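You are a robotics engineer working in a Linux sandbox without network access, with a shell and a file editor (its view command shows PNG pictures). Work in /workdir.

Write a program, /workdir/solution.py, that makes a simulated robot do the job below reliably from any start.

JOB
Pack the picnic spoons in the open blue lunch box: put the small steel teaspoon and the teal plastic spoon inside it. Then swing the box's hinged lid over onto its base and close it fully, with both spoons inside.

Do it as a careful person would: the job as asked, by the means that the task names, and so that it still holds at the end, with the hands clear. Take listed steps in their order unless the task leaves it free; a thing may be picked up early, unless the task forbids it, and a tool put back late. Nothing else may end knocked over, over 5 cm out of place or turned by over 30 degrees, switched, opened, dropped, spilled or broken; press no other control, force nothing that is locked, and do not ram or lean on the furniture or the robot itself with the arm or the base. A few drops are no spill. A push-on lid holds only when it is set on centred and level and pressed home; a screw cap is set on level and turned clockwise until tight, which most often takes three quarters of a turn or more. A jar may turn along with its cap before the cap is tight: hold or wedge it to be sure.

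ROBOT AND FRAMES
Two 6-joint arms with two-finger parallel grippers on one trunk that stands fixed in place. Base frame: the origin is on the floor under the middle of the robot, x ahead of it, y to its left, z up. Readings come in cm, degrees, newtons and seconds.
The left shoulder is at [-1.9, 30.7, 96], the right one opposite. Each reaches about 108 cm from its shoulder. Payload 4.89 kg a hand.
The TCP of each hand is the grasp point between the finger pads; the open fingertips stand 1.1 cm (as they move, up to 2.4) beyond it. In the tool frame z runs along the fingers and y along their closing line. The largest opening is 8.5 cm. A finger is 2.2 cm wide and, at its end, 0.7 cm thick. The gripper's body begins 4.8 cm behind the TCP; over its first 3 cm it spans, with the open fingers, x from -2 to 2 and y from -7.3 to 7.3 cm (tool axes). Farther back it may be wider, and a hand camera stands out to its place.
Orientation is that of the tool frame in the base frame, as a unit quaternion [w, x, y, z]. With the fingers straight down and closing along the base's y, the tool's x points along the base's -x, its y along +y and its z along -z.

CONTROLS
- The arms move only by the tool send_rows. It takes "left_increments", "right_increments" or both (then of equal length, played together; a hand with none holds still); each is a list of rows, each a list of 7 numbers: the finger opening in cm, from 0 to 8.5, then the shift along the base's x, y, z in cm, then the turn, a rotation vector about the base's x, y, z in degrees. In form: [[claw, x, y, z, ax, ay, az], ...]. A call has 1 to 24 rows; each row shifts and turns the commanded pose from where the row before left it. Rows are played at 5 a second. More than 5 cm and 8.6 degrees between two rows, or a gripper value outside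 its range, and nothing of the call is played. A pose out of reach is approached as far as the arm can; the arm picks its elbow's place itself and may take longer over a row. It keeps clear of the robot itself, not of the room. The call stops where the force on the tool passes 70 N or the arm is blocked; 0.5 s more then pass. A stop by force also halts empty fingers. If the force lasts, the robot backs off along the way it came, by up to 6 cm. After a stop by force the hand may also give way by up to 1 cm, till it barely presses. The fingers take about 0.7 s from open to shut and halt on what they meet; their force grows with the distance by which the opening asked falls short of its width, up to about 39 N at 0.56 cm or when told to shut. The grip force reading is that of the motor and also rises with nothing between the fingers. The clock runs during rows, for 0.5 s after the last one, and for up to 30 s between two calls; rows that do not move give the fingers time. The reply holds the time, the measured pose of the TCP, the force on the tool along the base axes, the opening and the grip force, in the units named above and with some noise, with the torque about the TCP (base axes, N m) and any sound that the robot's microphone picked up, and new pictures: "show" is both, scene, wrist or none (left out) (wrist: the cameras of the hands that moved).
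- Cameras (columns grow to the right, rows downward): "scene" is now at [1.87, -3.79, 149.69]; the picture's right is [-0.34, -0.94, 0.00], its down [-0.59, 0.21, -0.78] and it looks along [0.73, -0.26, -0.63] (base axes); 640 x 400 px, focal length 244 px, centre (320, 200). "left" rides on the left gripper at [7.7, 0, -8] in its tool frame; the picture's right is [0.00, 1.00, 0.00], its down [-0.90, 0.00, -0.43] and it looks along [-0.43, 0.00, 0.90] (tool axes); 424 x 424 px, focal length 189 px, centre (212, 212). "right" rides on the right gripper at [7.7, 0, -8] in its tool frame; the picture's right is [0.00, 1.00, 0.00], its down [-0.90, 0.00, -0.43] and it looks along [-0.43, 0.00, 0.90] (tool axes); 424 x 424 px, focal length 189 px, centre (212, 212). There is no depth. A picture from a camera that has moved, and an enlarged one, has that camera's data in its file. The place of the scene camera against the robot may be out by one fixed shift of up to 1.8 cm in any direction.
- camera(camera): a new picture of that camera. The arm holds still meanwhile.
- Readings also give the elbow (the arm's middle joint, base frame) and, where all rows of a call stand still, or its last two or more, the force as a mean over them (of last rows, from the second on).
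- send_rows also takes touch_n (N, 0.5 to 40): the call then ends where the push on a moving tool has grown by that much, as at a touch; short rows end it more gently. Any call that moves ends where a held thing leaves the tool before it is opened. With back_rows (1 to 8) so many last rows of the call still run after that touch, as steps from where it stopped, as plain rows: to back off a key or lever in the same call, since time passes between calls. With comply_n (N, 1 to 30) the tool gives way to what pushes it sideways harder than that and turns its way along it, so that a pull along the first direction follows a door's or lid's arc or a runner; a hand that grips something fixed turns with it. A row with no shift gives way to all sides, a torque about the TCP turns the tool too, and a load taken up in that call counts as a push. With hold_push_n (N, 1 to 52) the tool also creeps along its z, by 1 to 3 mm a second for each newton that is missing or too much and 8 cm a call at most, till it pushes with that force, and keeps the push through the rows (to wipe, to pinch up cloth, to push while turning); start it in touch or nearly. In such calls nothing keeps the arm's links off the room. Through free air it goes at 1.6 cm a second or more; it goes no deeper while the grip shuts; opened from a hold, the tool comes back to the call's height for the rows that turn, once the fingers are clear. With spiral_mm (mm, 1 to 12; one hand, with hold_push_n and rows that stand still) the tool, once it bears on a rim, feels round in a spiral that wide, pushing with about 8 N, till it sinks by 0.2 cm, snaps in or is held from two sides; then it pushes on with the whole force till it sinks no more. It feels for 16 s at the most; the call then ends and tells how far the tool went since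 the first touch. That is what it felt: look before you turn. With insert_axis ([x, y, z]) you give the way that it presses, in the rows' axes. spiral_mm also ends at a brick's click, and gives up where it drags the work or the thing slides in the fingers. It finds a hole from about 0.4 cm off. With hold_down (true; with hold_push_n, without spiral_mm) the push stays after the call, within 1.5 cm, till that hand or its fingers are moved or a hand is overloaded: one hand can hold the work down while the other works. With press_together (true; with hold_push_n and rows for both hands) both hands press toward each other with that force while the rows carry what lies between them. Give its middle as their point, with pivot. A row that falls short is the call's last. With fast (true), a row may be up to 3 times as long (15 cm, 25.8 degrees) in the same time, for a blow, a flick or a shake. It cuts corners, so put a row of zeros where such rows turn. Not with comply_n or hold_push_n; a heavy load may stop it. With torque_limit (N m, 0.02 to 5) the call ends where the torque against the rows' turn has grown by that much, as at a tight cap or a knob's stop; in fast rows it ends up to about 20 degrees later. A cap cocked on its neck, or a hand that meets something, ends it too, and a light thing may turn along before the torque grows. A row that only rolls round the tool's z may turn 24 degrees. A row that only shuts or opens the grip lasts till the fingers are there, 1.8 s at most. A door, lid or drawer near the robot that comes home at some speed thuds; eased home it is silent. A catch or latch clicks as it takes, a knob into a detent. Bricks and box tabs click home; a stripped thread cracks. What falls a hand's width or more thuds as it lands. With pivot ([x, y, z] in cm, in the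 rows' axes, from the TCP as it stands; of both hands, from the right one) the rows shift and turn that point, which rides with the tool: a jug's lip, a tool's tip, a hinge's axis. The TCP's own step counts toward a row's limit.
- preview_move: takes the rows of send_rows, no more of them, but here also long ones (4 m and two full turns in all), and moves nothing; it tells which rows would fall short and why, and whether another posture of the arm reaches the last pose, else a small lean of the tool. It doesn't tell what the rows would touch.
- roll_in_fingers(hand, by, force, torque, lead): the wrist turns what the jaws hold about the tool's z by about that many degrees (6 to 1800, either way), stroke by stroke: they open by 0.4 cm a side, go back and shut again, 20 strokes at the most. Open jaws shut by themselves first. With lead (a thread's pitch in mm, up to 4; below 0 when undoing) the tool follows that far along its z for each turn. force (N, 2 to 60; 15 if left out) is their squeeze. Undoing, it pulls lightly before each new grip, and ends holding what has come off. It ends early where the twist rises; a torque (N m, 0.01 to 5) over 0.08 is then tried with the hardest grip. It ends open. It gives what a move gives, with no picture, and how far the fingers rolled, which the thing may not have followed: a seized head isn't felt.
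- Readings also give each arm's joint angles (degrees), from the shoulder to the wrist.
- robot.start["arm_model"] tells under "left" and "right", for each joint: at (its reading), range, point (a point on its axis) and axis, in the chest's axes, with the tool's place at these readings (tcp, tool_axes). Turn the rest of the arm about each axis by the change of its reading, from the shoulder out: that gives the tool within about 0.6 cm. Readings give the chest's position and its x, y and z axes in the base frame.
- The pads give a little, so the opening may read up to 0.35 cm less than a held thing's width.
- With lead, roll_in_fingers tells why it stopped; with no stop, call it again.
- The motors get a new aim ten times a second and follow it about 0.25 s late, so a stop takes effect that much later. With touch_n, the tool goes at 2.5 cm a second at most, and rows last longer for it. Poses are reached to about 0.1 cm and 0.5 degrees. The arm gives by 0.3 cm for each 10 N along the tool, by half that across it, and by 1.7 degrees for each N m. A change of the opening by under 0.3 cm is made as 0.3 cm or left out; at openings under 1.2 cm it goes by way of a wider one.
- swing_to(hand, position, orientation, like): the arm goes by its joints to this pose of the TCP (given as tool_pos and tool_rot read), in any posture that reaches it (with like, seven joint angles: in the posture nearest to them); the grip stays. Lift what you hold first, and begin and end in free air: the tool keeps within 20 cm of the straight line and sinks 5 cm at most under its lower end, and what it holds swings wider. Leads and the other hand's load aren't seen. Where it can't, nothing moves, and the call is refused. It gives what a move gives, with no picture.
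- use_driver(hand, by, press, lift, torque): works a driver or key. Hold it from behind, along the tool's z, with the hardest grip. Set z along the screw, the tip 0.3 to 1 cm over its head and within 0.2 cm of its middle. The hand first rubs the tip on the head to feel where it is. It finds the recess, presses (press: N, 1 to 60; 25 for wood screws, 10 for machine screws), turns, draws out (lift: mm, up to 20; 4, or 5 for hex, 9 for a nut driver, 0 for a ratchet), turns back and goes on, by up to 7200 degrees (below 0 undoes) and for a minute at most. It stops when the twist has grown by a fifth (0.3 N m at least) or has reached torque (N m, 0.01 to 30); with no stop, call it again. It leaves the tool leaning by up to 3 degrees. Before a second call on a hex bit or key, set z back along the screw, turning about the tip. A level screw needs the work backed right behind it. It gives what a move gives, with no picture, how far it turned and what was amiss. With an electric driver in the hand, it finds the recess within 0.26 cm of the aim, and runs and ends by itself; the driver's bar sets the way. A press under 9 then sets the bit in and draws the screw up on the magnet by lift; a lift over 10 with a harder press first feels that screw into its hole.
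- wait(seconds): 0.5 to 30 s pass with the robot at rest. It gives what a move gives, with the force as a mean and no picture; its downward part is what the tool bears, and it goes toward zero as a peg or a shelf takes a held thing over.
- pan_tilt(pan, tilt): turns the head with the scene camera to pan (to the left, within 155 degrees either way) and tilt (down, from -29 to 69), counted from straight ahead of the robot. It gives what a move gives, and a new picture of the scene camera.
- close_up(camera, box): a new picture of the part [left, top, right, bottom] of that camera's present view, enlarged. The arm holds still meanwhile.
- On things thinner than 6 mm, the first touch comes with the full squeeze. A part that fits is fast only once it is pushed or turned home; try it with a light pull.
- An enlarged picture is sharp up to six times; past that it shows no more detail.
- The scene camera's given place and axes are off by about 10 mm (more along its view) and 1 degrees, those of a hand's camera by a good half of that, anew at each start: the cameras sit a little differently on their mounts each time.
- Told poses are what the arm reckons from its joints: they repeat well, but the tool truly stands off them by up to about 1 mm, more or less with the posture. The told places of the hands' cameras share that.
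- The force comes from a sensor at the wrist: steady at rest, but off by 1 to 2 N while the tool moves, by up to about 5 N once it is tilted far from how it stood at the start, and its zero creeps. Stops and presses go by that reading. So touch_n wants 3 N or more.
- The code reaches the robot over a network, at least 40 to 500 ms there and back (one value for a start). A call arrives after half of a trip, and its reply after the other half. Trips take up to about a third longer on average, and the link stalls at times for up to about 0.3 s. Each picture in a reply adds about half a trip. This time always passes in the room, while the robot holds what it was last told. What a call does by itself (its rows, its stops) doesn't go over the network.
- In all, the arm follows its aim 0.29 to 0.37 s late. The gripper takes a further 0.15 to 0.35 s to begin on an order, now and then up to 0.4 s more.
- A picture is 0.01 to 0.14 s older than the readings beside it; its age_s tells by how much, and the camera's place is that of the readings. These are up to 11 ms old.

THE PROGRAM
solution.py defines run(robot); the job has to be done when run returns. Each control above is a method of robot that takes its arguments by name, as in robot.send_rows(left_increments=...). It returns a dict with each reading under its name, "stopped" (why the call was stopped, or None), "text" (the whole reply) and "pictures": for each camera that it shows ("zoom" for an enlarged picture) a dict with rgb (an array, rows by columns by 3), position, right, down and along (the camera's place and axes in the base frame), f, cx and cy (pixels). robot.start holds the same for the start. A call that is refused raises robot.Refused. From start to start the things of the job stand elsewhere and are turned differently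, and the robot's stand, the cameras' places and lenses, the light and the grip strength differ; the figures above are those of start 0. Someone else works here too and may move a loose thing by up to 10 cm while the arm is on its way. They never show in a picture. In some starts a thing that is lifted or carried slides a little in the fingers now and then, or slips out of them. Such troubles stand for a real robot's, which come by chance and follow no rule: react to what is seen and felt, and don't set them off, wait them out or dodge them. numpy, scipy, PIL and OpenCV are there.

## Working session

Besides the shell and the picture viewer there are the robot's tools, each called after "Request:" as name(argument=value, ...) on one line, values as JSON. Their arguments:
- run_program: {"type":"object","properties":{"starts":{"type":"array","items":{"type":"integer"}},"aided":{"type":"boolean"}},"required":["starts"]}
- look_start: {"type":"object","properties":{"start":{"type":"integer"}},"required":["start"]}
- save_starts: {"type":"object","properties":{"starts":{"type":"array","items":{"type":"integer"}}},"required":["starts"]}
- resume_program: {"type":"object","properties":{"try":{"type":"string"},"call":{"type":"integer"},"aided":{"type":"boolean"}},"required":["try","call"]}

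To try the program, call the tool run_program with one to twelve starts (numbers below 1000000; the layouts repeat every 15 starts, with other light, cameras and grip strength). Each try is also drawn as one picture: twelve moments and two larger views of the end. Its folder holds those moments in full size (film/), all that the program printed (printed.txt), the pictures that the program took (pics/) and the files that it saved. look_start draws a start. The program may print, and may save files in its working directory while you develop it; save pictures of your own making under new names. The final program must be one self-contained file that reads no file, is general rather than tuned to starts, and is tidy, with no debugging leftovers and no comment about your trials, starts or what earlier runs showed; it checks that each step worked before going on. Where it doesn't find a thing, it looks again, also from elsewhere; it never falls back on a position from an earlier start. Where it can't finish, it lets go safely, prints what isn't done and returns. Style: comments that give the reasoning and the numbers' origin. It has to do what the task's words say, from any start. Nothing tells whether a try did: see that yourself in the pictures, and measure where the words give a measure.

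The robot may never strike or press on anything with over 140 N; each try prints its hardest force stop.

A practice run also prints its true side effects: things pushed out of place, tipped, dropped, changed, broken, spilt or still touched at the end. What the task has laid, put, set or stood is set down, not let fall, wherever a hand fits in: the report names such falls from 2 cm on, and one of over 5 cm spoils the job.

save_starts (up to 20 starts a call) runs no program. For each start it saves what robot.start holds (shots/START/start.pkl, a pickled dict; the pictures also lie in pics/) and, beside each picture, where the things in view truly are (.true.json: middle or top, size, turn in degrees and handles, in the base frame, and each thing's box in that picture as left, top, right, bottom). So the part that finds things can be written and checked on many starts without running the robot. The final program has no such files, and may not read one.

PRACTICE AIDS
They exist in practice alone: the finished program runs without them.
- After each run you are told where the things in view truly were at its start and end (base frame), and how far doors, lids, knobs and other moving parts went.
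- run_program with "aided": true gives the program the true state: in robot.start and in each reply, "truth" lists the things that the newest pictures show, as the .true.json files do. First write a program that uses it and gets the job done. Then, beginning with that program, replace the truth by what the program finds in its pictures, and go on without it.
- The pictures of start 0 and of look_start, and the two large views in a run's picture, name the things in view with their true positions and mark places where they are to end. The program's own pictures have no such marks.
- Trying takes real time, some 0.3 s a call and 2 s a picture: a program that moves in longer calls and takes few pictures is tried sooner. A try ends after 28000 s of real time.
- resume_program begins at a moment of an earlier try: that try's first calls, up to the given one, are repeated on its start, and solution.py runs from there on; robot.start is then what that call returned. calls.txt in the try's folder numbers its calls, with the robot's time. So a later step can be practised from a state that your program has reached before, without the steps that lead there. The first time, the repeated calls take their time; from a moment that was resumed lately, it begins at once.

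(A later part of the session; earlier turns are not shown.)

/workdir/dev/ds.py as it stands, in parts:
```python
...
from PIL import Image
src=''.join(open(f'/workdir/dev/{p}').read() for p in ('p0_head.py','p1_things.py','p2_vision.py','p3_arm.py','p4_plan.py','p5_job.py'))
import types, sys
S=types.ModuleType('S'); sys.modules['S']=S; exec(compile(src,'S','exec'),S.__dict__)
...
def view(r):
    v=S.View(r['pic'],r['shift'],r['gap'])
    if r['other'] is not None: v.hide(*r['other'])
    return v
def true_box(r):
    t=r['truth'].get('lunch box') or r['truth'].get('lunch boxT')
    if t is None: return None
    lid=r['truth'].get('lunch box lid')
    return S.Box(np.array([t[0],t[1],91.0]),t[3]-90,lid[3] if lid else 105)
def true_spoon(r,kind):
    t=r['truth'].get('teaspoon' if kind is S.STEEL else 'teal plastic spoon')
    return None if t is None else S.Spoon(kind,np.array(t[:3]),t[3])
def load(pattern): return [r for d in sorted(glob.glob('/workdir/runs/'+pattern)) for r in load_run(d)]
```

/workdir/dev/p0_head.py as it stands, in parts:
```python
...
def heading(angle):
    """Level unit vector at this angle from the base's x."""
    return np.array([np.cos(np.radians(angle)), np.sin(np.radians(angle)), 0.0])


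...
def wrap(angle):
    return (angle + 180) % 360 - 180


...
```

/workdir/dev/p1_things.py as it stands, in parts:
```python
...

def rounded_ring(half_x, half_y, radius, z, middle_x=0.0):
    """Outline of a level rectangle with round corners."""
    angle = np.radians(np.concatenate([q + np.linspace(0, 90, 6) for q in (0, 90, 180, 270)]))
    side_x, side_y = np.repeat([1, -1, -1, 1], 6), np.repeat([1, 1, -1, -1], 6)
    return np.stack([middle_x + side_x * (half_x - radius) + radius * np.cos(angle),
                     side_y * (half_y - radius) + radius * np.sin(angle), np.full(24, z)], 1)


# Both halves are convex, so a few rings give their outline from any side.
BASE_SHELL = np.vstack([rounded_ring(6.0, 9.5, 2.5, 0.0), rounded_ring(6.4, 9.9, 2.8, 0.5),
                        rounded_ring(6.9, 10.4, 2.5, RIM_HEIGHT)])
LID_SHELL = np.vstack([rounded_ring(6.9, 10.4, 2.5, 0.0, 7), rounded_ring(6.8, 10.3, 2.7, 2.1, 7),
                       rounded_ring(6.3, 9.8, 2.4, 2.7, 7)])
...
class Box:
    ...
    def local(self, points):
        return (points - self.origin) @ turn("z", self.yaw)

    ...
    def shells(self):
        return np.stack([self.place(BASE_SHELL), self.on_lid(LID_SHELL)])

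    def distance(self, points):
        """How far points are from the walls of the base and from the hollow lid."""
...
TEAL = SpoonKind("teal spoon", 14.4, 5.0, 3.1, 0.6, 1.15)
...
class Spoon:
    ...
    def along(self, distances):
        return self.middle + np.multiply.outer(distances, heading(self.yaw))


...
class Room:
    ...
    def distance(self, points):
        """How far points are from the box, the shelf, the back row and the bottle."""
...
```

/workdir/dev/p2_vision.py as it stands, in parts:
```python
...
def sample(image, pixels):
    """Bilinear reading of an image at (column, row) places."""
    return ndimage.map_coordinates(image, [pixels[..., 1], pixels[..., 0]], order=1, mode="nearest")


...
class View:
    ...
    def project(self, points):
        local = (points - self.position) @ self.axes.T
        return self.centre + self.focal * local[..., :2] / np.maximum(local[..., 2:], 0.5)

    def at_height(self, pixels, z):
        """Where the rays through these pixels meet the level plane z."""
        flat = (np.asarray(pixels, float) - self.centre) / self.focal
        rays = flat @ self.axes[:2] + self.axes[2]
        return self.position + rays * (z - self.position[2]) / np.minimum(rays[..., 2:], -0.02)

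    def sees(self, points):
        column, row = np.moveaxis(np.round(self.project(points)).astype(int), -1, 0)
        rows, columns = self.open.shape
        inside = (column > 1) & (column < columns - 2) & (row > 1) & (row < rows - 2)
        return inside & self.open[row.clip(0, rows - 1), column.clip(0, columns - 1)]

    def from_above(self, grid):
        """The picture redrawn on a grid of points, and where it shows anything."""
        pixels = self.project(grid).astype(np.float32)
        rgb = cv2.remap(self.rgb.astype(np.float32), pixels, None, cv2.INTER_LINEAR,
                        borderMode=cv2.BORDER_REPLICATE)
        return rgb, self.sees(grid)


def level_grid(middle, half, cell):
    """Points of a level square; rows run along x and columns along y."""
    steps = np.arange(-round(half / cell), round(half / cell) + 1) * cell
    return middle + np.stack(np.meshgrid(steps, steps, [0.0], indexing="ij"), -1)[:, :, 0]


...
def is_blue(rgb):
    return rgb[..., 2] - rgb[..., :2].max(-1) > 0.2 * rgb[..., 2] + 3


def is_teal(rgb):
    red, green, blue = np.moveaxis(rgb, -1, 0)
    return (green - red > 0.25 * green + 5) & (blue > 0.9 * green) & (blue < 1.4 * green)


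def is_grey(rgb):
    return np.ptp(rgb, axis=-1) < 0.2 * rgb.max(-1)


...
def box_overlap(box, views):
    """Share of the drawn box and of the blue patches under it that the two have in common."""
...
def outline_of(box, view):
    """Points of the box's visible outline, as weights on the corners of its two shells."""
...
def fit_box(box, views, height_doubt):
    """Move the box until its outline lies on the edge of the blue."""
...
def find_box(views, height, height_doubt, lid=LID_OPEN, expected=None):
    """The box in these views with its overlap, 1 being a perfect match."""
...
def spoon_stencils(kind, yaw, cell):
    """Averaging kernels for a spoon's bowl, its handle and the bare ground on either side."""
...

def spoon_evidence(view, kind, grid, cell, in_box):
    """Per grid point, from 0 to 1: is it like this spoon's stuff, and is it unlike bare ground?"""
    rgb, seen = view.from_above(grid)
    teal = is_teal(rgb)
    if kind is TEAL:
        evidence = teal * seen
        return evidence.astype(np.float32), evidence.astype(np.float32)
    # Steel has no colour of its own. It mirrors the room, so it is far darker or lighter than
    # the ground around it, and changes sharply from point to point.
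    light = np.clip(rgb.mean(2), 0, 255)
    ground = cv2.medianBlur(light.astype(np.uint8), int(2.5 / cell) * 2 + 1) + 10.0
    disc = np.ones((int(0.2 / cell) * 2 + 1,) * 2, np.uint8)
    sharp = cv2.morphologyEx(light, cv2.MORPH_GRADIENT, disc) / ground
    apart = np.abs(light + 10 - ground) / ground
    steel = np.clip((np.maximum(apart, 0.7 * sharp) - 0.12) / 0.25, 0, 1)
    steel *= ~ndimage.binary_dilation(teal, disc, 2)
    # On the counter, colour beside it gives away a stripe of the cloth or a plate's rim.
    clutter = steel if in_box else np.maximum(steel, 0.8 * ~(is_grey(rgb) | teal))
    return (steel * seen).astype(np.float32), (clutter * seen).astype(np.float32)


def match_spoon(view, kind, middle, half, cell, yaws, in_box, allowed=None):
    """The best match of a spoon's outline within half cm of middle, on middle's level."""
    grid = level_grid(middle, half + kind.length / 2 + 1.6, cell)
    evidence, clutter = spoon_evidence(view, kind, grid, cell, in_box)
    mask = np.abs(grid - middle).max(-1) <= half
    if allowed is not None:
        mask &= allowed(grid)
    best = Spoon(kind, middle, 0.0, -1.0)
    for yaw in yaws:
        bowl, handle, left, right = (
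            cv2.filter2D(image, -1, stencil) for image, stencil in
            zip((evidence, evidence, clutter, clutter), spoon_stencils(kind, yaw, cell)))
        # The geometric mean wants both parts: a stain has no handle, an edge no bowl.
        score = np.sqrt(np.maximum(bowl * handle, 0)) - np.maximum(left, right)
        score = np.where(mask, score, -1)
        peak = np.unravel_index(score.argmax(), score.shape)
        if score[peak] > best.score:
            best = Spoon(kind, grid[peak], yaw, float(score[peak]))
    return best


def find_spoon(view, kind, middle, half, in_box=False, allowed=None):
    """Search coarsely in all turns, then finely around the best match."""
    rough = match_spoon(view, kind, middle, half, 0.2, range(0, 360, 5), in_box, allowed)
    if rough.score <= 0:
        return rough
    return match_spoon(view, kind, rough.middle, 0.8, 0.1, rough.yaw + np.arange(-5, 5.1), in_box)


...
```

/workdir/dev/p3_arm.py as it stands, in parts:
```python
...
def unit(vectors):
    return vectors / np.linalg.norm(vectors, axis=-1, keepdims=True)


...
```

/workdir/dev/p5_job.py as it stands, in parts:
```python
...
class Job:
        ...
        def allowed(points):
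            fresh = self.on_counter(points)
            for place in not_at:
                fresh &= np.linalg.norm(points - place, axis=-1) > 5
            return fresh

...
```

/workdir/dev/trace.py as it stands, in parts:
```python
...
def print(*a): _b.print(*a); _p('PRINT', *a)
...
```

View /workdir/v/a.png

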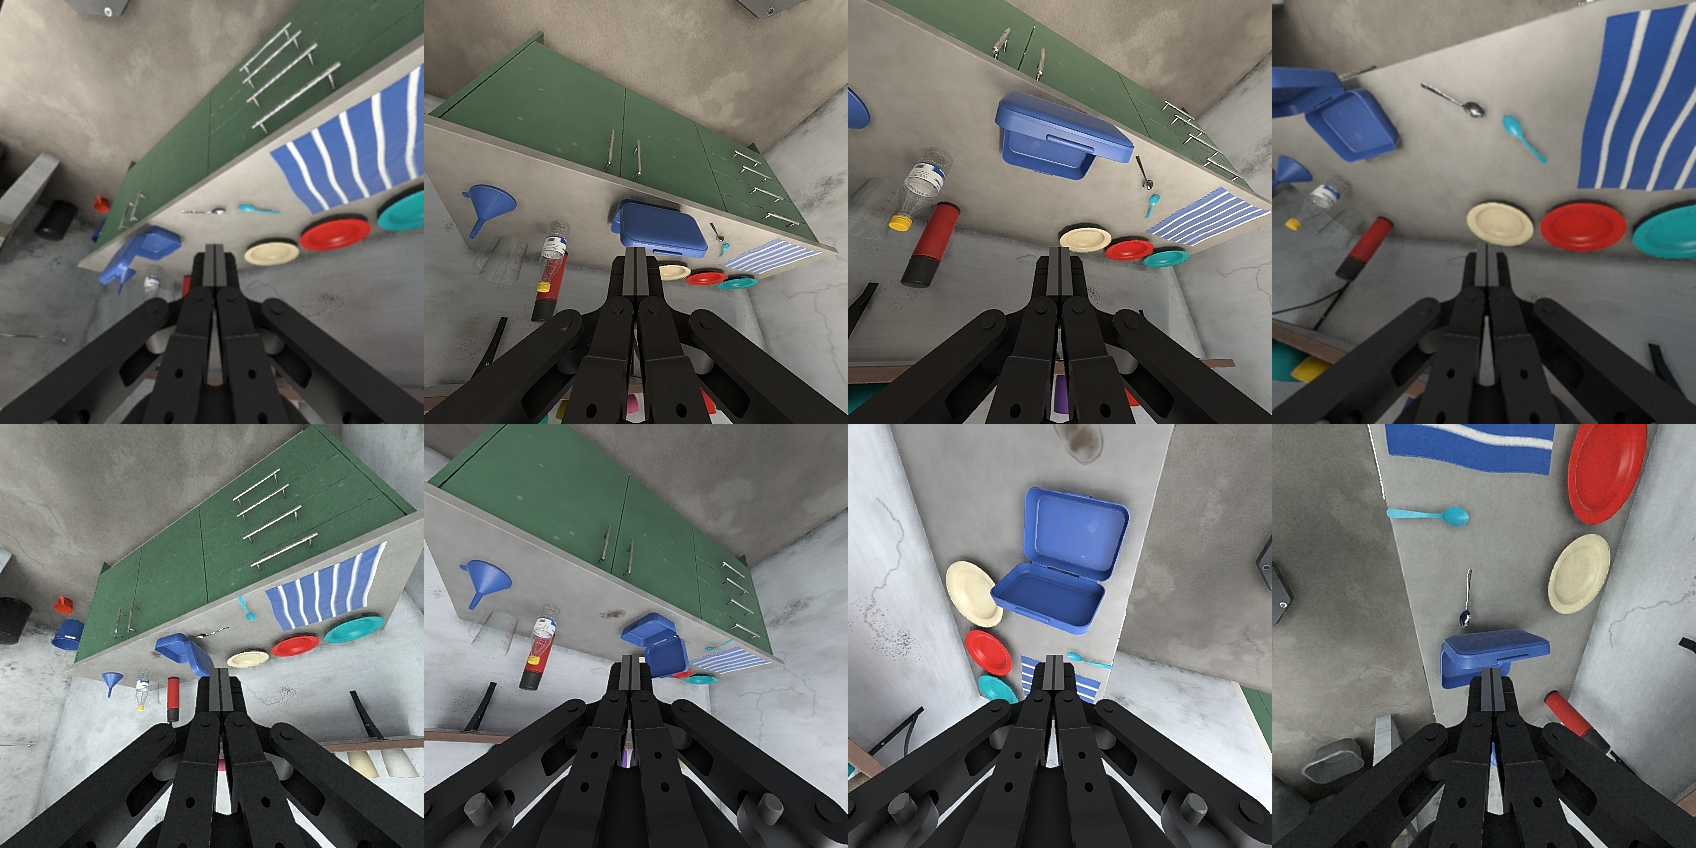

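```bash
cd /workdir/dev; cat > t3.py <<'EOF'
from ds import *
import sys
from multiprocessing import Pool
D=[r for r in load(sys.argv[1]) if not r['held']]
def ev(i):
    r=D[i]; v=view(r); box=true_box(r); out=[]
    if r['n']<=10 or box is None or box.lid<90: return out
    e=np.array(r['edge'][:3]); inw=S.unit(np.array(r['edge'][3:6]))
    for kind in (S.STEEL,S.TEAL):
        sp=true_spoon(r,kind)
        if sp is None: continue
        inside=(np.abs(box.local(sp.middle)[:2])<S.FLOOR_HALF).all()
        far=lambda p: np.linalg.norm((p-sp.middle)[...,:2],axis=-1)>6
        dist=np.linalg.norm(sp.middle-v.position)
        if v.sees(sp.along(np.linspace(-8,8,7))).all() and dist<55:
            rays=sp.along(np.linspace(-6,6,5))[:,None]+np.arange(0.5,22,0.5)[:,None]*S.unit(v.position-sp.middle)
            if (box.distance(rays)>0).all():
                f=S.find_spoon(v,kind,sp.middle,2,in_box=inside)
                out.append(('T',kind.name[:4],inside,f.score,r['run'],r['n'],round(dist),round(float(np.linalg.norm((f.middle-sp.middle)[:2])),1),round(S.wrap(f.yaw-sp.yaw))))
        c=v.at_height(v.centre-[0,70],91.7)
        f=S.find_spoon(v,kind,c,28,allowed=lambda p: far(p)&((p-e)@inw>1)&((p-e)@inw<46))
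        out.append(('F',kind.name[:4],False,f.score,r['run'],r['n'],np.round(f.middle[:2]),round(f.yaw)))
        if v.sees(box.origin[None]).all():
            f=S.find_spoon(v,kind,box.origin+1.1*S.UP,13,in_box=True,allowed=lambda p: far(p)&(np.abs(box.local(p)[...,:2])<S.FLOOR_HALF+1).all(-1))
            out.append(('F',kind.name[:4],True,f.score,r['run'],r['n'],np.round(box.local(f.middle)[:2]),round(S.wrap(f.yaw-box.yaw))))
    return out
S.cv2.setNumThreads(1)
with Pool(os.cpu_count()) as p: R=[x for o in p.map(ev,range(len(D))) for x in o]
for k in ('stee','teal'):
  for inb in (False,True):
    for t in 'TF':
        X=sorted([x for x in R if x[:3]==(t,k,inb)],key=lambda x:x[3]*(1 if t=='T' else -1))
        if not X: continue
        print(k,'box' if inb else 'counter',t,len(X),'scores',np.round(np.percentile([x[3] for x in X],[0,10,50,90,100]),2))
        if k=='stee':
            for x in X[:4]: print('     ',round(x[3],2),*x[4:])
        if t=='T': print('      worst errors',[(x[4][4:],x[5],x[6],x[7],x[8]) for x in sorted(X,key=lambda x:-x[7]-abs(x[8])/10)[:4]])
EOF
nproc; time python3 t3.py '00[89]_*'
```

```text
2
stee counter T 31 scores [0.35 0.47 0.86 0.93 0.98]
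      0.35 009_start7 40 54 0.4 4
      0.38 009_start7 42 52 0.2 4
      0.43 009_start5 16 52 0.3 5
      0.47 009_start7 15 53 0.2 2
      worst errors [('start6', 30, 48, 2.5, -12), ('start2', 30, 49, 1.7, -15), ('start7', 40, 54, 0.4, 4), ('start5', 16, 52, 0.3, 5)]
stee counter F 114 scores [0.   0.12 0.29 0.48 0.6 ]
      0.6 009_start6 30 [64.  1.] 119
      0.57 009_start6 56 [94.  4.] 140
      0.56 009_start2 30 [63. -2.] 303
      0.56 009_start6 44 [96.  4.] 327
stee box T 10 scores [0.55 0.55 0.91 0.93 0.94]
      0.55 009_start3 93 26 0.0 0
      0.55 009_start3 55 25 0.4 0
      0.6 009_start3 58 54 0.3 0
      0.81 009_start6 82 28 0.4 -1
      worst errors [('start6', 82, 28, 0.4, -1), ('start6', 56, 27, 0.4, 1), ('start3', 55, 25, 0.4, 0), ('start0', 37, 26, 0.3, -1)]
stee box F 83 scores [0.02 0.19 0.37 0.62 0.73]
      0.73 009_start5 31 [ 6. -4.] -92
      0.69 009_start6 82 [6. 4.] 92
      0.68 009_start4 22 [-6. -9.] 177
      0.68 009_start5 33 [  0. -10.] 3
teal counter T 34 scores [0.   0.9  0.93 0.96 0.97]
      worst errors [('start7', 33, 53, 2.8, -107), ('start0', 60, 47, 0.2, 3), ('start5', 13, 53, 0.5, 0), ('start7', 42, 43, 0.4, -1)]
teal counter F 114 scores [0.   0.   0.05 0.27 0.59]
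teal box T 3 scores [0.74 0.78 0.97 0.98 0.98]
      worst errors [('start6', 82, 27, 0.3, 0), ('start0', 71, 26, 0.2, 0), ('start3', 93, 25, 0.1, -1)]
teal box F 83 scores [0.   0.   0.   0.16 0.6 ]
real	4m43.488s
user	8m51.679s
sys	0m1.158s
```

```bash
cd /workdir/dev; cat > t4.py <<'EOF'
from ds import *
import cv2
D={(r['run'][4:],r['n']):r for r in load('00[89]_*')}
ims=[]
for key,c,inb in [(('start3',93),None,1),(('start3',55),None,1),(('start7',40),None,0),(('start5',16),None,0),(('start6',30),[64,1],0),(('start6',56),[94,4],0),(('start5',31),'b',1),(('start7',15),[59,33],0)]:
    r=D[key]; v=view(r)
    m=true_spoon(r,S.STEEL).middle if c is None else true_box(r).origin+1.1*S.UP if c=='b' else np.array([*c,91.7])
    g=S.level_grid(m,12,0.1); rgb,seen=v.from_above(g); e,cl=S.spoon_evidence(v,S.STEEL,g,0.1,inb)
    ims.append(np.vstack([np.clip(rgb*1.2,0,255),np.stack([cl,e,e],-1)*255]).astype(np.uint8))
Image.fromarray(np.hstack(ims)).save('../v/a.png')
EOF
python3 t4.py; python3 - <<'EOF'
import glob,json
for f in glob.glob('/workdir/runs/00[2-7]*/pics/*zoom*.json')[:3]:
    from PIL import Image
    print(f,Image.open(f[:-4]+'png').size,json.load(open(f)))
EOF
```

```text
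/workdir/runs/007_start25/pics/005_zoom.json (424, 424) {'position': [42.44, 19.98, 128.74], 'right': [0.0024, 1.0, -0.0023], 'down': [0.7598, -0.0004, 0.6502], 'along': [0.6502, -0.0034, -0.7598], 'f': 267.6, 'cx': 212.0, 'cy': 299.6, 'age_s': 0.05}
/workdir/runs/007_start22/pics/005_zoom.json (424, 424) {'position': [42.46, 19.97, 128.74], 'right': [0.0015, 1.0, -0.0012], 'down': [0.7611, -0.0004, 0.6486], 'along': [0.6486, -0.0019, -0.7611], 'f': 267.6, 'cx': 212.0, 'cy': 299.6, 'age_s': 0.023}
/workdir/runs/007_start26/pics/005_zoom.json (424, 424) {'position': [42.45, 19.89, 128.75], 'right': [0.001, 1.0, 0.0008], 'down': [0.7597, -0.0012, 0.6504], 'along': [0.6504, -0.0001, -0.7597], 'f': 267.6, 'cx': 212.0, 'cy': 299.6, 'age_s': 0.098}
```

View /workdir/v/a.png

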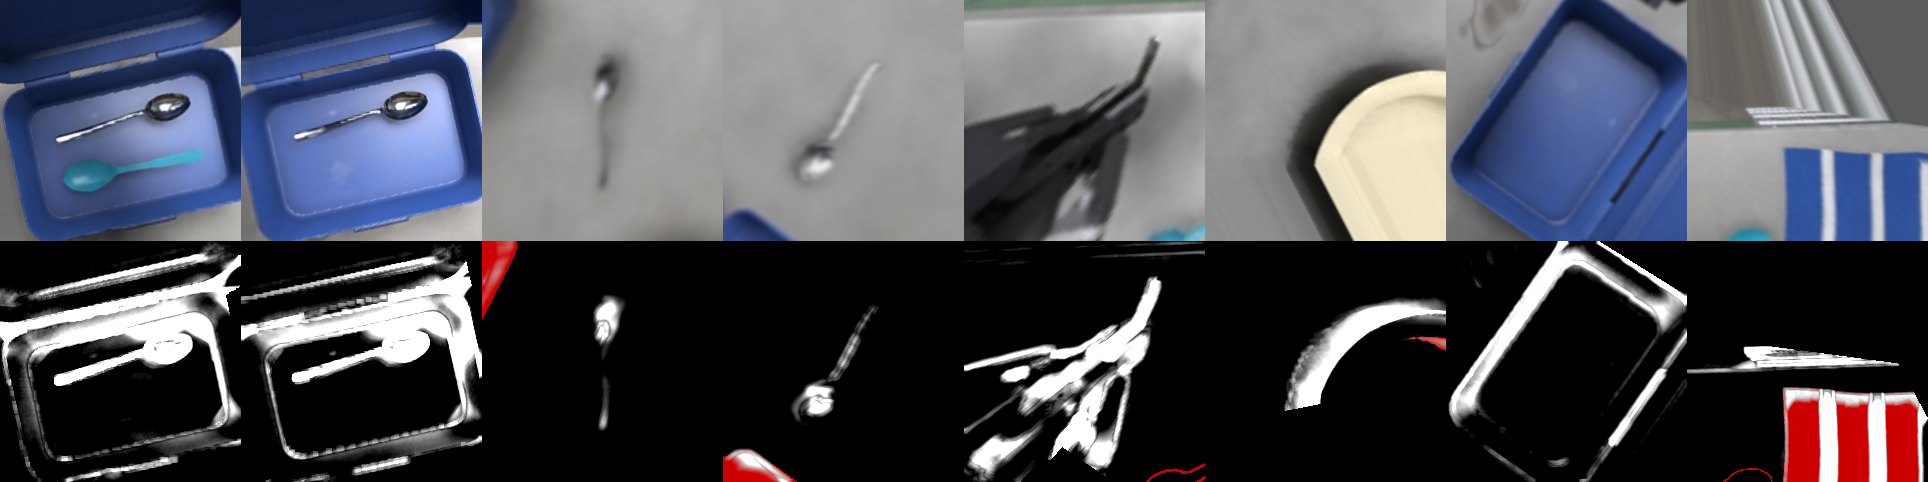

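```bash
cd /workdir/dev; python3 - <<'EOF'
s=open('p2_vision.py').read()
a=s.index('def spoon_evidence'); b=s.index('def find_spoon')
s=s[:a]+'''def spoon_evidence(view, kind, grid, cell, in_box):
    """Three maps over the grid: how much each point is like this spoon's stuff and how little
    like bare ground, both from 0 to 1, and the logarithm of the ground's brightness."""
    rgb, seen = view.from_above(grid)
    teal, light = is_teal(rgb), np.clip(rgb.mean(2), 0, 255)
    shade = np.zeros(light.shape)

    def around(image):      # the median over 5 cm is that of the ground, not of the spoon
        return cv2.medianBlur(image.astype(np.uint8), int(2.5 / cell) * 2 + 1)

    if kind is TEAL:
        evidence = clutter = teal
    elif in_box:
        # On the blue floor, steel shows by having lost half or more of the blue.
        blue = np.clip(255 * (rgb[..., 2] - rgb[..., :2].max(-1)) / (rgb[..., 2] + 20), 0, 255)
        evidence = np.clip(2 - 2.5 * blue / np.maximum(around(blue), 25), 0, 1)
        evidence = clutter = evidence * ~ndimage.binary_dilation(teal, iterations=round(0.4 / cell))
    else:
        # Steel mirrors the room, so it is far darker or lighter than the grey counter and
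        # changes sharply from point to point. Colour beside it means cloth or plates.
        ground = around(light) + 10.0
        disc = np.ones((int(0.2 / cell) * 2 + 1,) * 2, np.uint8)
        sharp = cv2.morphologyEx(light, cv2.MORPH_GRADIENT, disc) / ground
        apart = np.abs(light + 10 - ground) / ground
        evidence = np.clip((np.maximum(apart, 0.7 * sharp) - 0.12) / 0.25, 0, 1)
        evidence *= ~ndimage.binary_dilation(teal, disc, 2)
        clutter = np.maximum(evidence, 0.8 * ~(is_grey(rgb) | teal))
        shade = np.log(ground)
    return np.float32([evidence * seen, np.where(seen, clutter, 0.4), shade])


def match_spoon(view, kind, middle, half, cell, yaws, in_box, allowed=None):
    """The best match of a spoon's outline within half cm of middle, on middle's level."""
    grid = level_grid(middle, half + kind.length / 2 + 1.6, cell)
    evidence, clutter, shade = spoon_evidence(view, kind, grid, cell, in_box)
    mask = np.abs(grid - middle).max(-1) <= half
    if allowed is not None:
        mask &= allowed(grid)
    best = Spoon(kind, middle, 0.0, -1.0)
    for yaw in yaws:
        bowl, handle, left, right = spoon_stencils(kind, yaw, cell)
        bowl, handle, left, right, step = (
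            cv2.filter2D(image, -1, stencil) for image, stencil in
            ((evidence, bowl), (evidence, handle), (clutter, left), (clutter, right),
             (shade, left - right)))
        # The geometric mean wants both parts, for a stain has no handle and a line no bowl.
        # A step in brightness from one side to the other marks the edge of something else.
        score = np.sqrt(np.maximum(bowl * handle, 0)) - np.maximum(left, right) - np.abs(step)
        score = np.where(mask, score, -1)
        peak = np.unravel_index(score.argmax(), score.shape)
        if score[peak] > best.score:
            best = Spoon(kind, grid[peak], yaw, float(score[peak]))
    return best


'''+s[b:]
s=s.replace("return np.ptp(rgb, axis=-1) < 0.2 * rgb.max(-1)","return np.ptp(rgb, axis=-1) < 0.16 * rgb.max(-1) + 3")
open('p2_vision.py','w').write(s)
t=open('t3.py').read()
t=t.replace("for kind in (S.STEEL,S.TEAL):","for kind in ((S.STEEL,S.TEAL) if len(sys.argv)>2 else (S.STEEL,)):").replace("if not r['held']]","if not r['held'] and (r['other'] is not None or r['step']!='put_in_box')]").replace("X[:4]","X[:6]")
open('t3.py','w').write(t)
EOF
time python3 t3.py '00[89]_*'
```

```text
stee counter T 29 scores [0.34 0.45 0.78 0.88 0.95]
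      0.34 009_start7 40 54 0.4 4
      0.37 009_start7 42 52 0.3 3
      0.41 009_start5 16 52 0.3 5
      0.46 009_start7 15 53 0.2 2
      0.55 009_start7 51 45 0.3 3
      0.57 009_start5 35 35 0.4 1
      worst errors [('start7', 40, 54, 0.4, 4), ('start5', 16, 52, 0.3, 5), ('start6', 13, 53, 0.6, -2), ('start5', 19, 49, 0.4, 2)]
stee counter F 100 scores [-0.    0.01  0.17  0.29  0.34]
      0.34 009_start6 19 [ 54. -16.] 92
      0.33 009_start2 62 [ 55. -25.] 258
      0.32 009_start2 46 [ 54. -16.] 91
      0.31 009_start6 56 [90. 11.] 279
      0.3 009_start7 19 [87.  0.] 167
      0.3 009_start5 13 [74. 10.] 325
stee box T 10 scores [0.29 0.45 0.64 0.8  0.81]
      0.29 009_start3 58 54 1.1 0
      0.47 009_start6 44 26 0.4 0
      0.48 009_start3 93 26 0.1 3
      0.52 009_start3 55 25 0.4 2
      0.64 009_start6 56 27 0.2 1
      0.65 009_start6 82 28 0.2 0
      worst errors [('start3', 58, 54, 1.1, 0), ('start3', 55, 25, 0.4, 2), ('start6', 44, 26, 0.4, 0), ('start3', 93, 26, 0.1, 3)]
stee box F 71 scores [0.   0.   0.09 0.32 0.42]
      0.42 008_start0 49 [-1. -9.] -89
      0.39 009_start6 82 [-2. -8.] -90
      0.37 009_start1 57 [7. 4.] -33
      0.37 009_start2 36 [ 6. 11.] 60
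      0.33 009_start3 74 [-4.  7.] 94
      0.33 009_start1 47 [5. 1.] -32
real	2m45.028s
user	5m8.338s
sys	0m0.371s
```

```bash
cd /workdir/dev; sed -i "s/^for key,c,inb in .*/for key,c,inb in [(('start3',93),None,1),(('start3',55),None,1),(('start6',44),None,1),(('start6',56),None,1),(('start0',49),'b',1),(('start1',47),'b',1),(('start5',31),'b',1),(('start5',35),None,0)]:/; s/e,cl=S/e,cl,_=S/" t4.py; python3 t4.py
```

```text
(no output)
```

View /workdir/v/a.png

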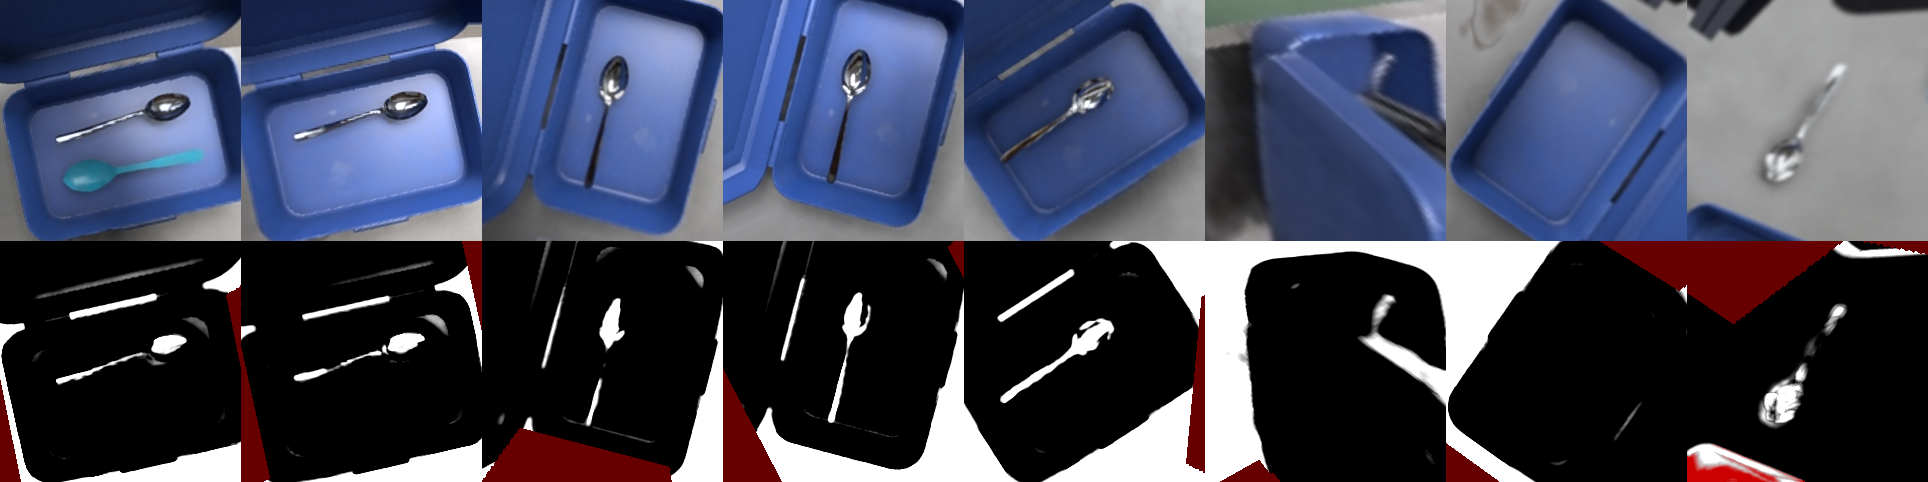

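```bash
cd /workdir/dev; python3 - <<'EOF'
s=open('p2_vision.py').read()
s=s.replace('''    shade = np.zeros(light.shape)

''','''    shade, disc = np.zeros(light.shape), np.ones((round(0.2 / cell) * 2 + 1,) * 2, np.uint8)
    off_teal = ~ndimage.binary_dilation(teal, disc, 2)

''')
s=s.replace('''        # On the blue floor, steel shows by having lost half or more of the blue.
''','''        # On the box's floor, steel shows by lacking half or more of the blue. Its flanks, about
        # 2 mm wide, mirror the box and are added.
''')
s=s.replace('''        evidence = np.clip(2 - 2.5 * blue / np.maximum(around(blue), 25), 0, 1)
        evidence = clutter = evidence * ~ndimage.binary_dilation(teal, iterations=round(0.4 / cell))
''','''        clutter = np.clip(2 - 2.5 * blue / np.maximum(around(blue), 25), 0, 1) * off_teal
        evidence = cv2.dilate(clutter, disc)
''')
s=s.replace('''        disc = np.ones((int(0.2 / cell) * 2 + 1,) * 2, np.uint8)
''','')
s=s.replace('''0, 1)
        evidence *= ~ndimage.binary_dilation(teal, disc, 2)
''','''0, 1) * off_teal
''')
open('p2_vision.py','w').write(s)
s=open('p1_things.py').read()
a=s.index('def rounded_ring'); b=s.index('# Both halves')
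s=s[:a]+'''def rounded_ring(half_x, half_y, radius, z, middle_x=0.0):
    """Outline of a level rectangle with round corners. Its sides get points too, so that it is
    still drawn right where a part of it lies behind the camera."""
    angle = np.radians(np.concatenate([q + np.linspace(0, 90, 6) for q in (0, 90, 180, 270)]))
    side_x, side_y = np.repeat([1, -1, -1, 1], 6), np.repeat([1, 1, -1, -1], 6)
    ring = np.stack([middle_x + side_x * (half_x - radius) + radius * np.cos(angle),
                     side_y * (half_y - radius) + radius * np.sin(angle), np.full(24, z)], 1)
    sides = [np.linspace(ring[end - 1], ring[end], 7)[1:-1] for end in (0, 6, 12, 18)]
    return np.vstack([ring, *sides])


'''+s[b:]
open('p1_things.py','w').write(s)
EOF
cat > t5.py <<'EOF'
from ds import *
import sys,time
D=load(sys.argv[1])
for r in D:
    box=true_box(r)
    if box is None or not r['held'] or np.linalg.norm(r['tcp']-box.origin)>15: continue
    v=view(r)
    t=time.time()
    b,o=S.find_box([v],91.0,0.3,box.lid,box)
    f=S.fit_box(box,[v],0.3)
    print(r['run'],r['n'],'true overlap',round(S.box_overlap(box,[v]),2),'fit',round(S.box_overlap(f,[v]),2),np.round(f.origin-box.origin,1),round(S.wrap(f.yaw-box.yaw),1),round(f.lid),len(S.outline_of(box,v)),round(time.time()-t,1),r['file'][-14:])
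EOF
python3 t5.py '00[89]_*'
```

```text
008_start0 29 true overlap 0.95 fit 0.95 [0.2 0.2 0. ] 2.1 104 181 0.2 /038_right.png
008_start0 31 true overlap 0.95 fit 0.95 [0.1 0.1 0. ] 0.9 109 183 0.2 /040_right.png
008_start0 63 true overlap 0.89 fit 0.89 [0.1 0.  0. ] 0.1 103 120 0.7 /082_right.png
008_start0 65 true overlap 0.89 fit 0.89 [ 0.1 -0.1 -0. ] 0.5 103 136 0.7 /084_right.png
009_start1 28 true overlap 0.94 fit 0.95 [ 0.  -0.1  0. ] 0.7 108 210 0.1 s/035_left.png
009_start1 29 true overlap 0.94 fit 0.95 [ 0.  -0.1  0.1] 0.7 106 212 0.1 s/036_left.png
009_start1 37 true overlap 0.97 fit 0.97 [ 0.8 -0.   0. ] 0.7 102 171 0.2 s/046_left.png
009_start1 38 true overlap 0.97 fit 0.97 [ 1.3  0.  -0. ] 0.6 101 165 0.2 s/047_left.png
009_start1 45 true overlap 0.97 fit 0.63 [-6.5 -0.4 -0.4] 1.3 102 165 0.7 s/056_left.png
009_start1 46 true overlap 0.97 fit 0.76 [-5.1 -0.3 -0.3] 1.2 104 163 0.7 s/057_left.png
009_start1 50 true overlap 0.96 fit 0.97 [ 0.  -0.1  0. ] 0.9 108 178 0.1 s/062_left.png
009_start1 51 true overlap 0.96 fit 0.97 [-0.  -0.1  0. ] 1.4 107 175 0.2 s/063_left.png
009_start1 55 true overlap 0.97 fit 0.97 [-0.2  0.  -0.1] 1.3 103 189 0.2 s/068_left.png
009_start1 56 true overlap 0.81 fit 0.82 [-0.2 -0.1 -0.1] 0.7 105 183 0.8 s/069_left.png
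009_start2 35 true overlap 0.86 fit 0.87 [0.1 0.2 0.1] 0.3 109 174 0.8 /044_right.png
009_start2 37 true overlap 0.86 fit 0.87 [0.1 0.2 0. ] 0.3 111 178 0.7 /046_right.png
009_start2 75 true overlap 0.9 fit 0.31 [-0.7 -7.2 -0.2] -39.8 106 151 0.7 /096_right.png
009_start2 77 true overlap 0.9 fit 0.43 [ 3.4 -9.9 -0.2] -43.8 108 155 0.8 /098_right.png
009_start2 81 true overlap 0.9 fit 1.0 [13.6 -5.8 -0. ] -0.9 104 148 0.2 /103_right.png
009_start2 83 true overlap 0.9 fit 1.0 [14.1 -5.8 -0.1] 1.3 104 147 0.2 /105_right.png
009_start2 88 true overlap 0.84 fit 0.22 [-8.7  4.   0.1] -0.4 108 159 0.7 /111_right.png
009_start2 90 true overlap 0.84 fit 0.22 [-8.7  3.9  0.2] 1.0 109 159 0.8 /113_right.png
009_start3 47 true overlap 0.93 fit 0.94 [-0.2 -0.1  0.1] -0.4 106 195 0.2 /063_right.png
009_start3 49 true overlap 0.93 fit 0.94 [-0.2 -0.1  0.1] -0.5 106 202 0.2 /065_right.png
009_start3 85 true overlap 0.9 fit 0.9 [-0.   0.1  0. ] -0.7 105 165 0.2 /110_right.png
009_start3 87 true overlap 0.9 fit 0.89 [0.  0.3 0.2] -2.3 105 164 0.7 /112_right.png
009_start6 36 true overlap 0.93 fit 0.95 [ 0.1 -0.  -0.2] 0.3 103 208 0.1 /045_right.png
009_start6 38 true overlap 0.93 fit 0.95 [ 0.2 -0.1 -0.1] 0.3 102 208 0.2 /047_right.png
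009_start6 74 true overlap 0.9 fit 0.92 [-0.2 -0.  -0. ] -0.8 109 203 0.2 s/094_left.png
009_start6 75 true overlap 0.9 fit 0.92 [-0.2  0.   0. ] -0.9 107 204 0.2 s/095_left.png
```

```bash
cd /workdir/dev; cat > t6.py <<'EOF'
from ds import *
import sys,time
D=load(sys.argv[1])
rng=np.random.default_rng(0)
def off_edge(box,v):
    pts=S.outline_of(box,v)@box.shells().reshape(-1,3)
    d=np.abs(S.sample(v.off_blue,v.project(pts)))*((pts-v.position)@v.axes[2])/v.focal
    return d
for r in D:
    box=true_box(r)
    if box is None or np.linalg.norm((r['tcp']-box.origin)[:2])>19 or r['tcp'][2]>113 or r['step'] not in('put_in_box','swing_lid','view_box'): continue
    v=view(r)
    S.find_box([v],91.0,0.3,box.lid,box) if 0 else None
    blue=S.ndimage.binary_fill_holes(S.is_blue(v.rgb))
    v.off_blue=np.where(blue,0.5-S.ndimage.distance_transform_edt(blue),S.ndimage.distance_transform_edt(~blue)-0.5)
    v.patches=S.ndimage.label(blue&v.open)[0]; v.patch_sizes=np.bincount(v.patches.ravel())
    out=[]
    for dist in (0.5,2,3.5):
        bs=[S.Box(box.origin+dist*S.heading(a+box.yaw),box.yaw,box.lid) for a in range(0,360,45)]
        o=[S.box_overlap(b,[v]) for b in bs]; e=[(off_edge(b,v)<0.8).mean() for b in bs]
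        out.append(f'{min(o):.2f}-{max(o):.2f} e {min(e):.2f}-{max(e):.2f}')
    print(r['run'][4:],r['n'],r['step'][:5],len(off_edge(box,v)),' | '.join(out))
EOF
python3 t6.py '00[89]_*' | awk 'NR%2==1'
```

```text
start0 29 put_i 181 0.91-0.93 e 0.53-0.62 | 0.73-0.92 e 0.08-0.50 | 0.58-0.92 e 0.09-0.52
start0 63 put_i 120 0.86-0.89 e 0.88-0.93 | 0.78-0.89 e 0.04-0.92 | 0.62-0.88 e 0.04-0.88
start0 75 swing 66 0.84-0.94 e 0.96-1.00 | 0.55-0.70 e 0.14-0.47 | 0.32-0.51 e 0.04-0.47
start1 28 put_i 210 0.90-0.93 e 0.62-0.70 | 0.73-0.86 e 0.06-0.48 | 0.59-0.86 e 0.05-0.64
start2 35 view_ 174 0.83-0.87 e 0.50-0.60 | 0.66-0.85 e 0.06-0.55 | 0.51-0.84 e 0.21-0.53
start2 75 view_ 151 0.87-0.90 e 0.34-0.40 | 0.70-0.89 e 0.00-0.34 | 0.55-0.89 e 0.03-0.33
start2 81 view_ 148 0.88-0.90 e 0.36-0.40 | 0.77-0.90 e 0.00-0.36 | 0.60-0.90 e 0.03-0.39
start2 88 view_ 159 0.82-0.85 e 0.33-0.38 | 0.71-0.84 e 0.00-0.34 | 0.55-0.83 e 0.03-0.35
start3 45 put_i 41 0.89-0.97 e 0.83-1.00 | 0.72-0.83 e 0.00-0.56 | 0.52-0.74 e 0.00-0.45
start3 49 put_i 202 0.90-0.92 e 0.52-0.66 | 0.72-0.90 e 0.06-0.58 | 0.56-0.90 e 0.08-0.72
start3 85 put_i 165 0.85-0.89 e 0.38-0.49 | 0.67-0.88 e 0.00-0.35 | 0.52-0.88 e 0.00-0.38
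start3 97 swing 64 0.84-0.92 e 0.95-1.00 | 0.58-0.68 e 0.04-0.45 | 0.33-0.80 e 0.00-0.39
start6 36 view_ 208 0.89-0.93 e 0.47-0.73 | 0.72-0.86 e 0.06-0.56 | 0.57-0.85 e 0.09-0.65
start6 74 view_ 203 0.85-0.90 e 0.50-0.58 | 0.75-0.82 e 0.07-0.33 | 0.65-0.79 e 0.08-0.47
start6 87 swing 61 0.78-0.92 e 0.75-1.00 | 0.57-0.72 e 0.17-0.68 | 0.37-0.79 e 0.05-0.45
start6 98 view_ 154 0.87-0.98 e 0.63-1.00 | 0.67-0.81 e 0.06-0.50 | 0.52-0.70 e 0.04-0.51
```

```bash
cd /workdir/dev; cat > t7.py <<'EOF'
from ds import *
import cv2
D={(r['run'][4:],r['n']):r for r in load('00[89]_*')}
ims=[]
for key in [('start2',75),('start2',88),('start3',85),('start0',63)]:
    r=D[key]; v=view(r); box=true_box(r)
    im=np.clip(v.rgb,0,255).astype(np.uint8).copy(); im[~v.open]//=2; im[S.is_blue(v.rgb)]=(0,0,255)
    for x,y in v.project(S.outline_of(box,v)@box.shells().reshape(-1,3)): cv2.circle(im,(int(x),int(y)),1,(255,255,0),-1)
    ims.append(np.vstack([r['pic']['rgb'],im]))
Image.fromarray(np.hstack(ims)).save('../v/a.png')
EOF
python3 t7.py
```

```text
(no output)
```

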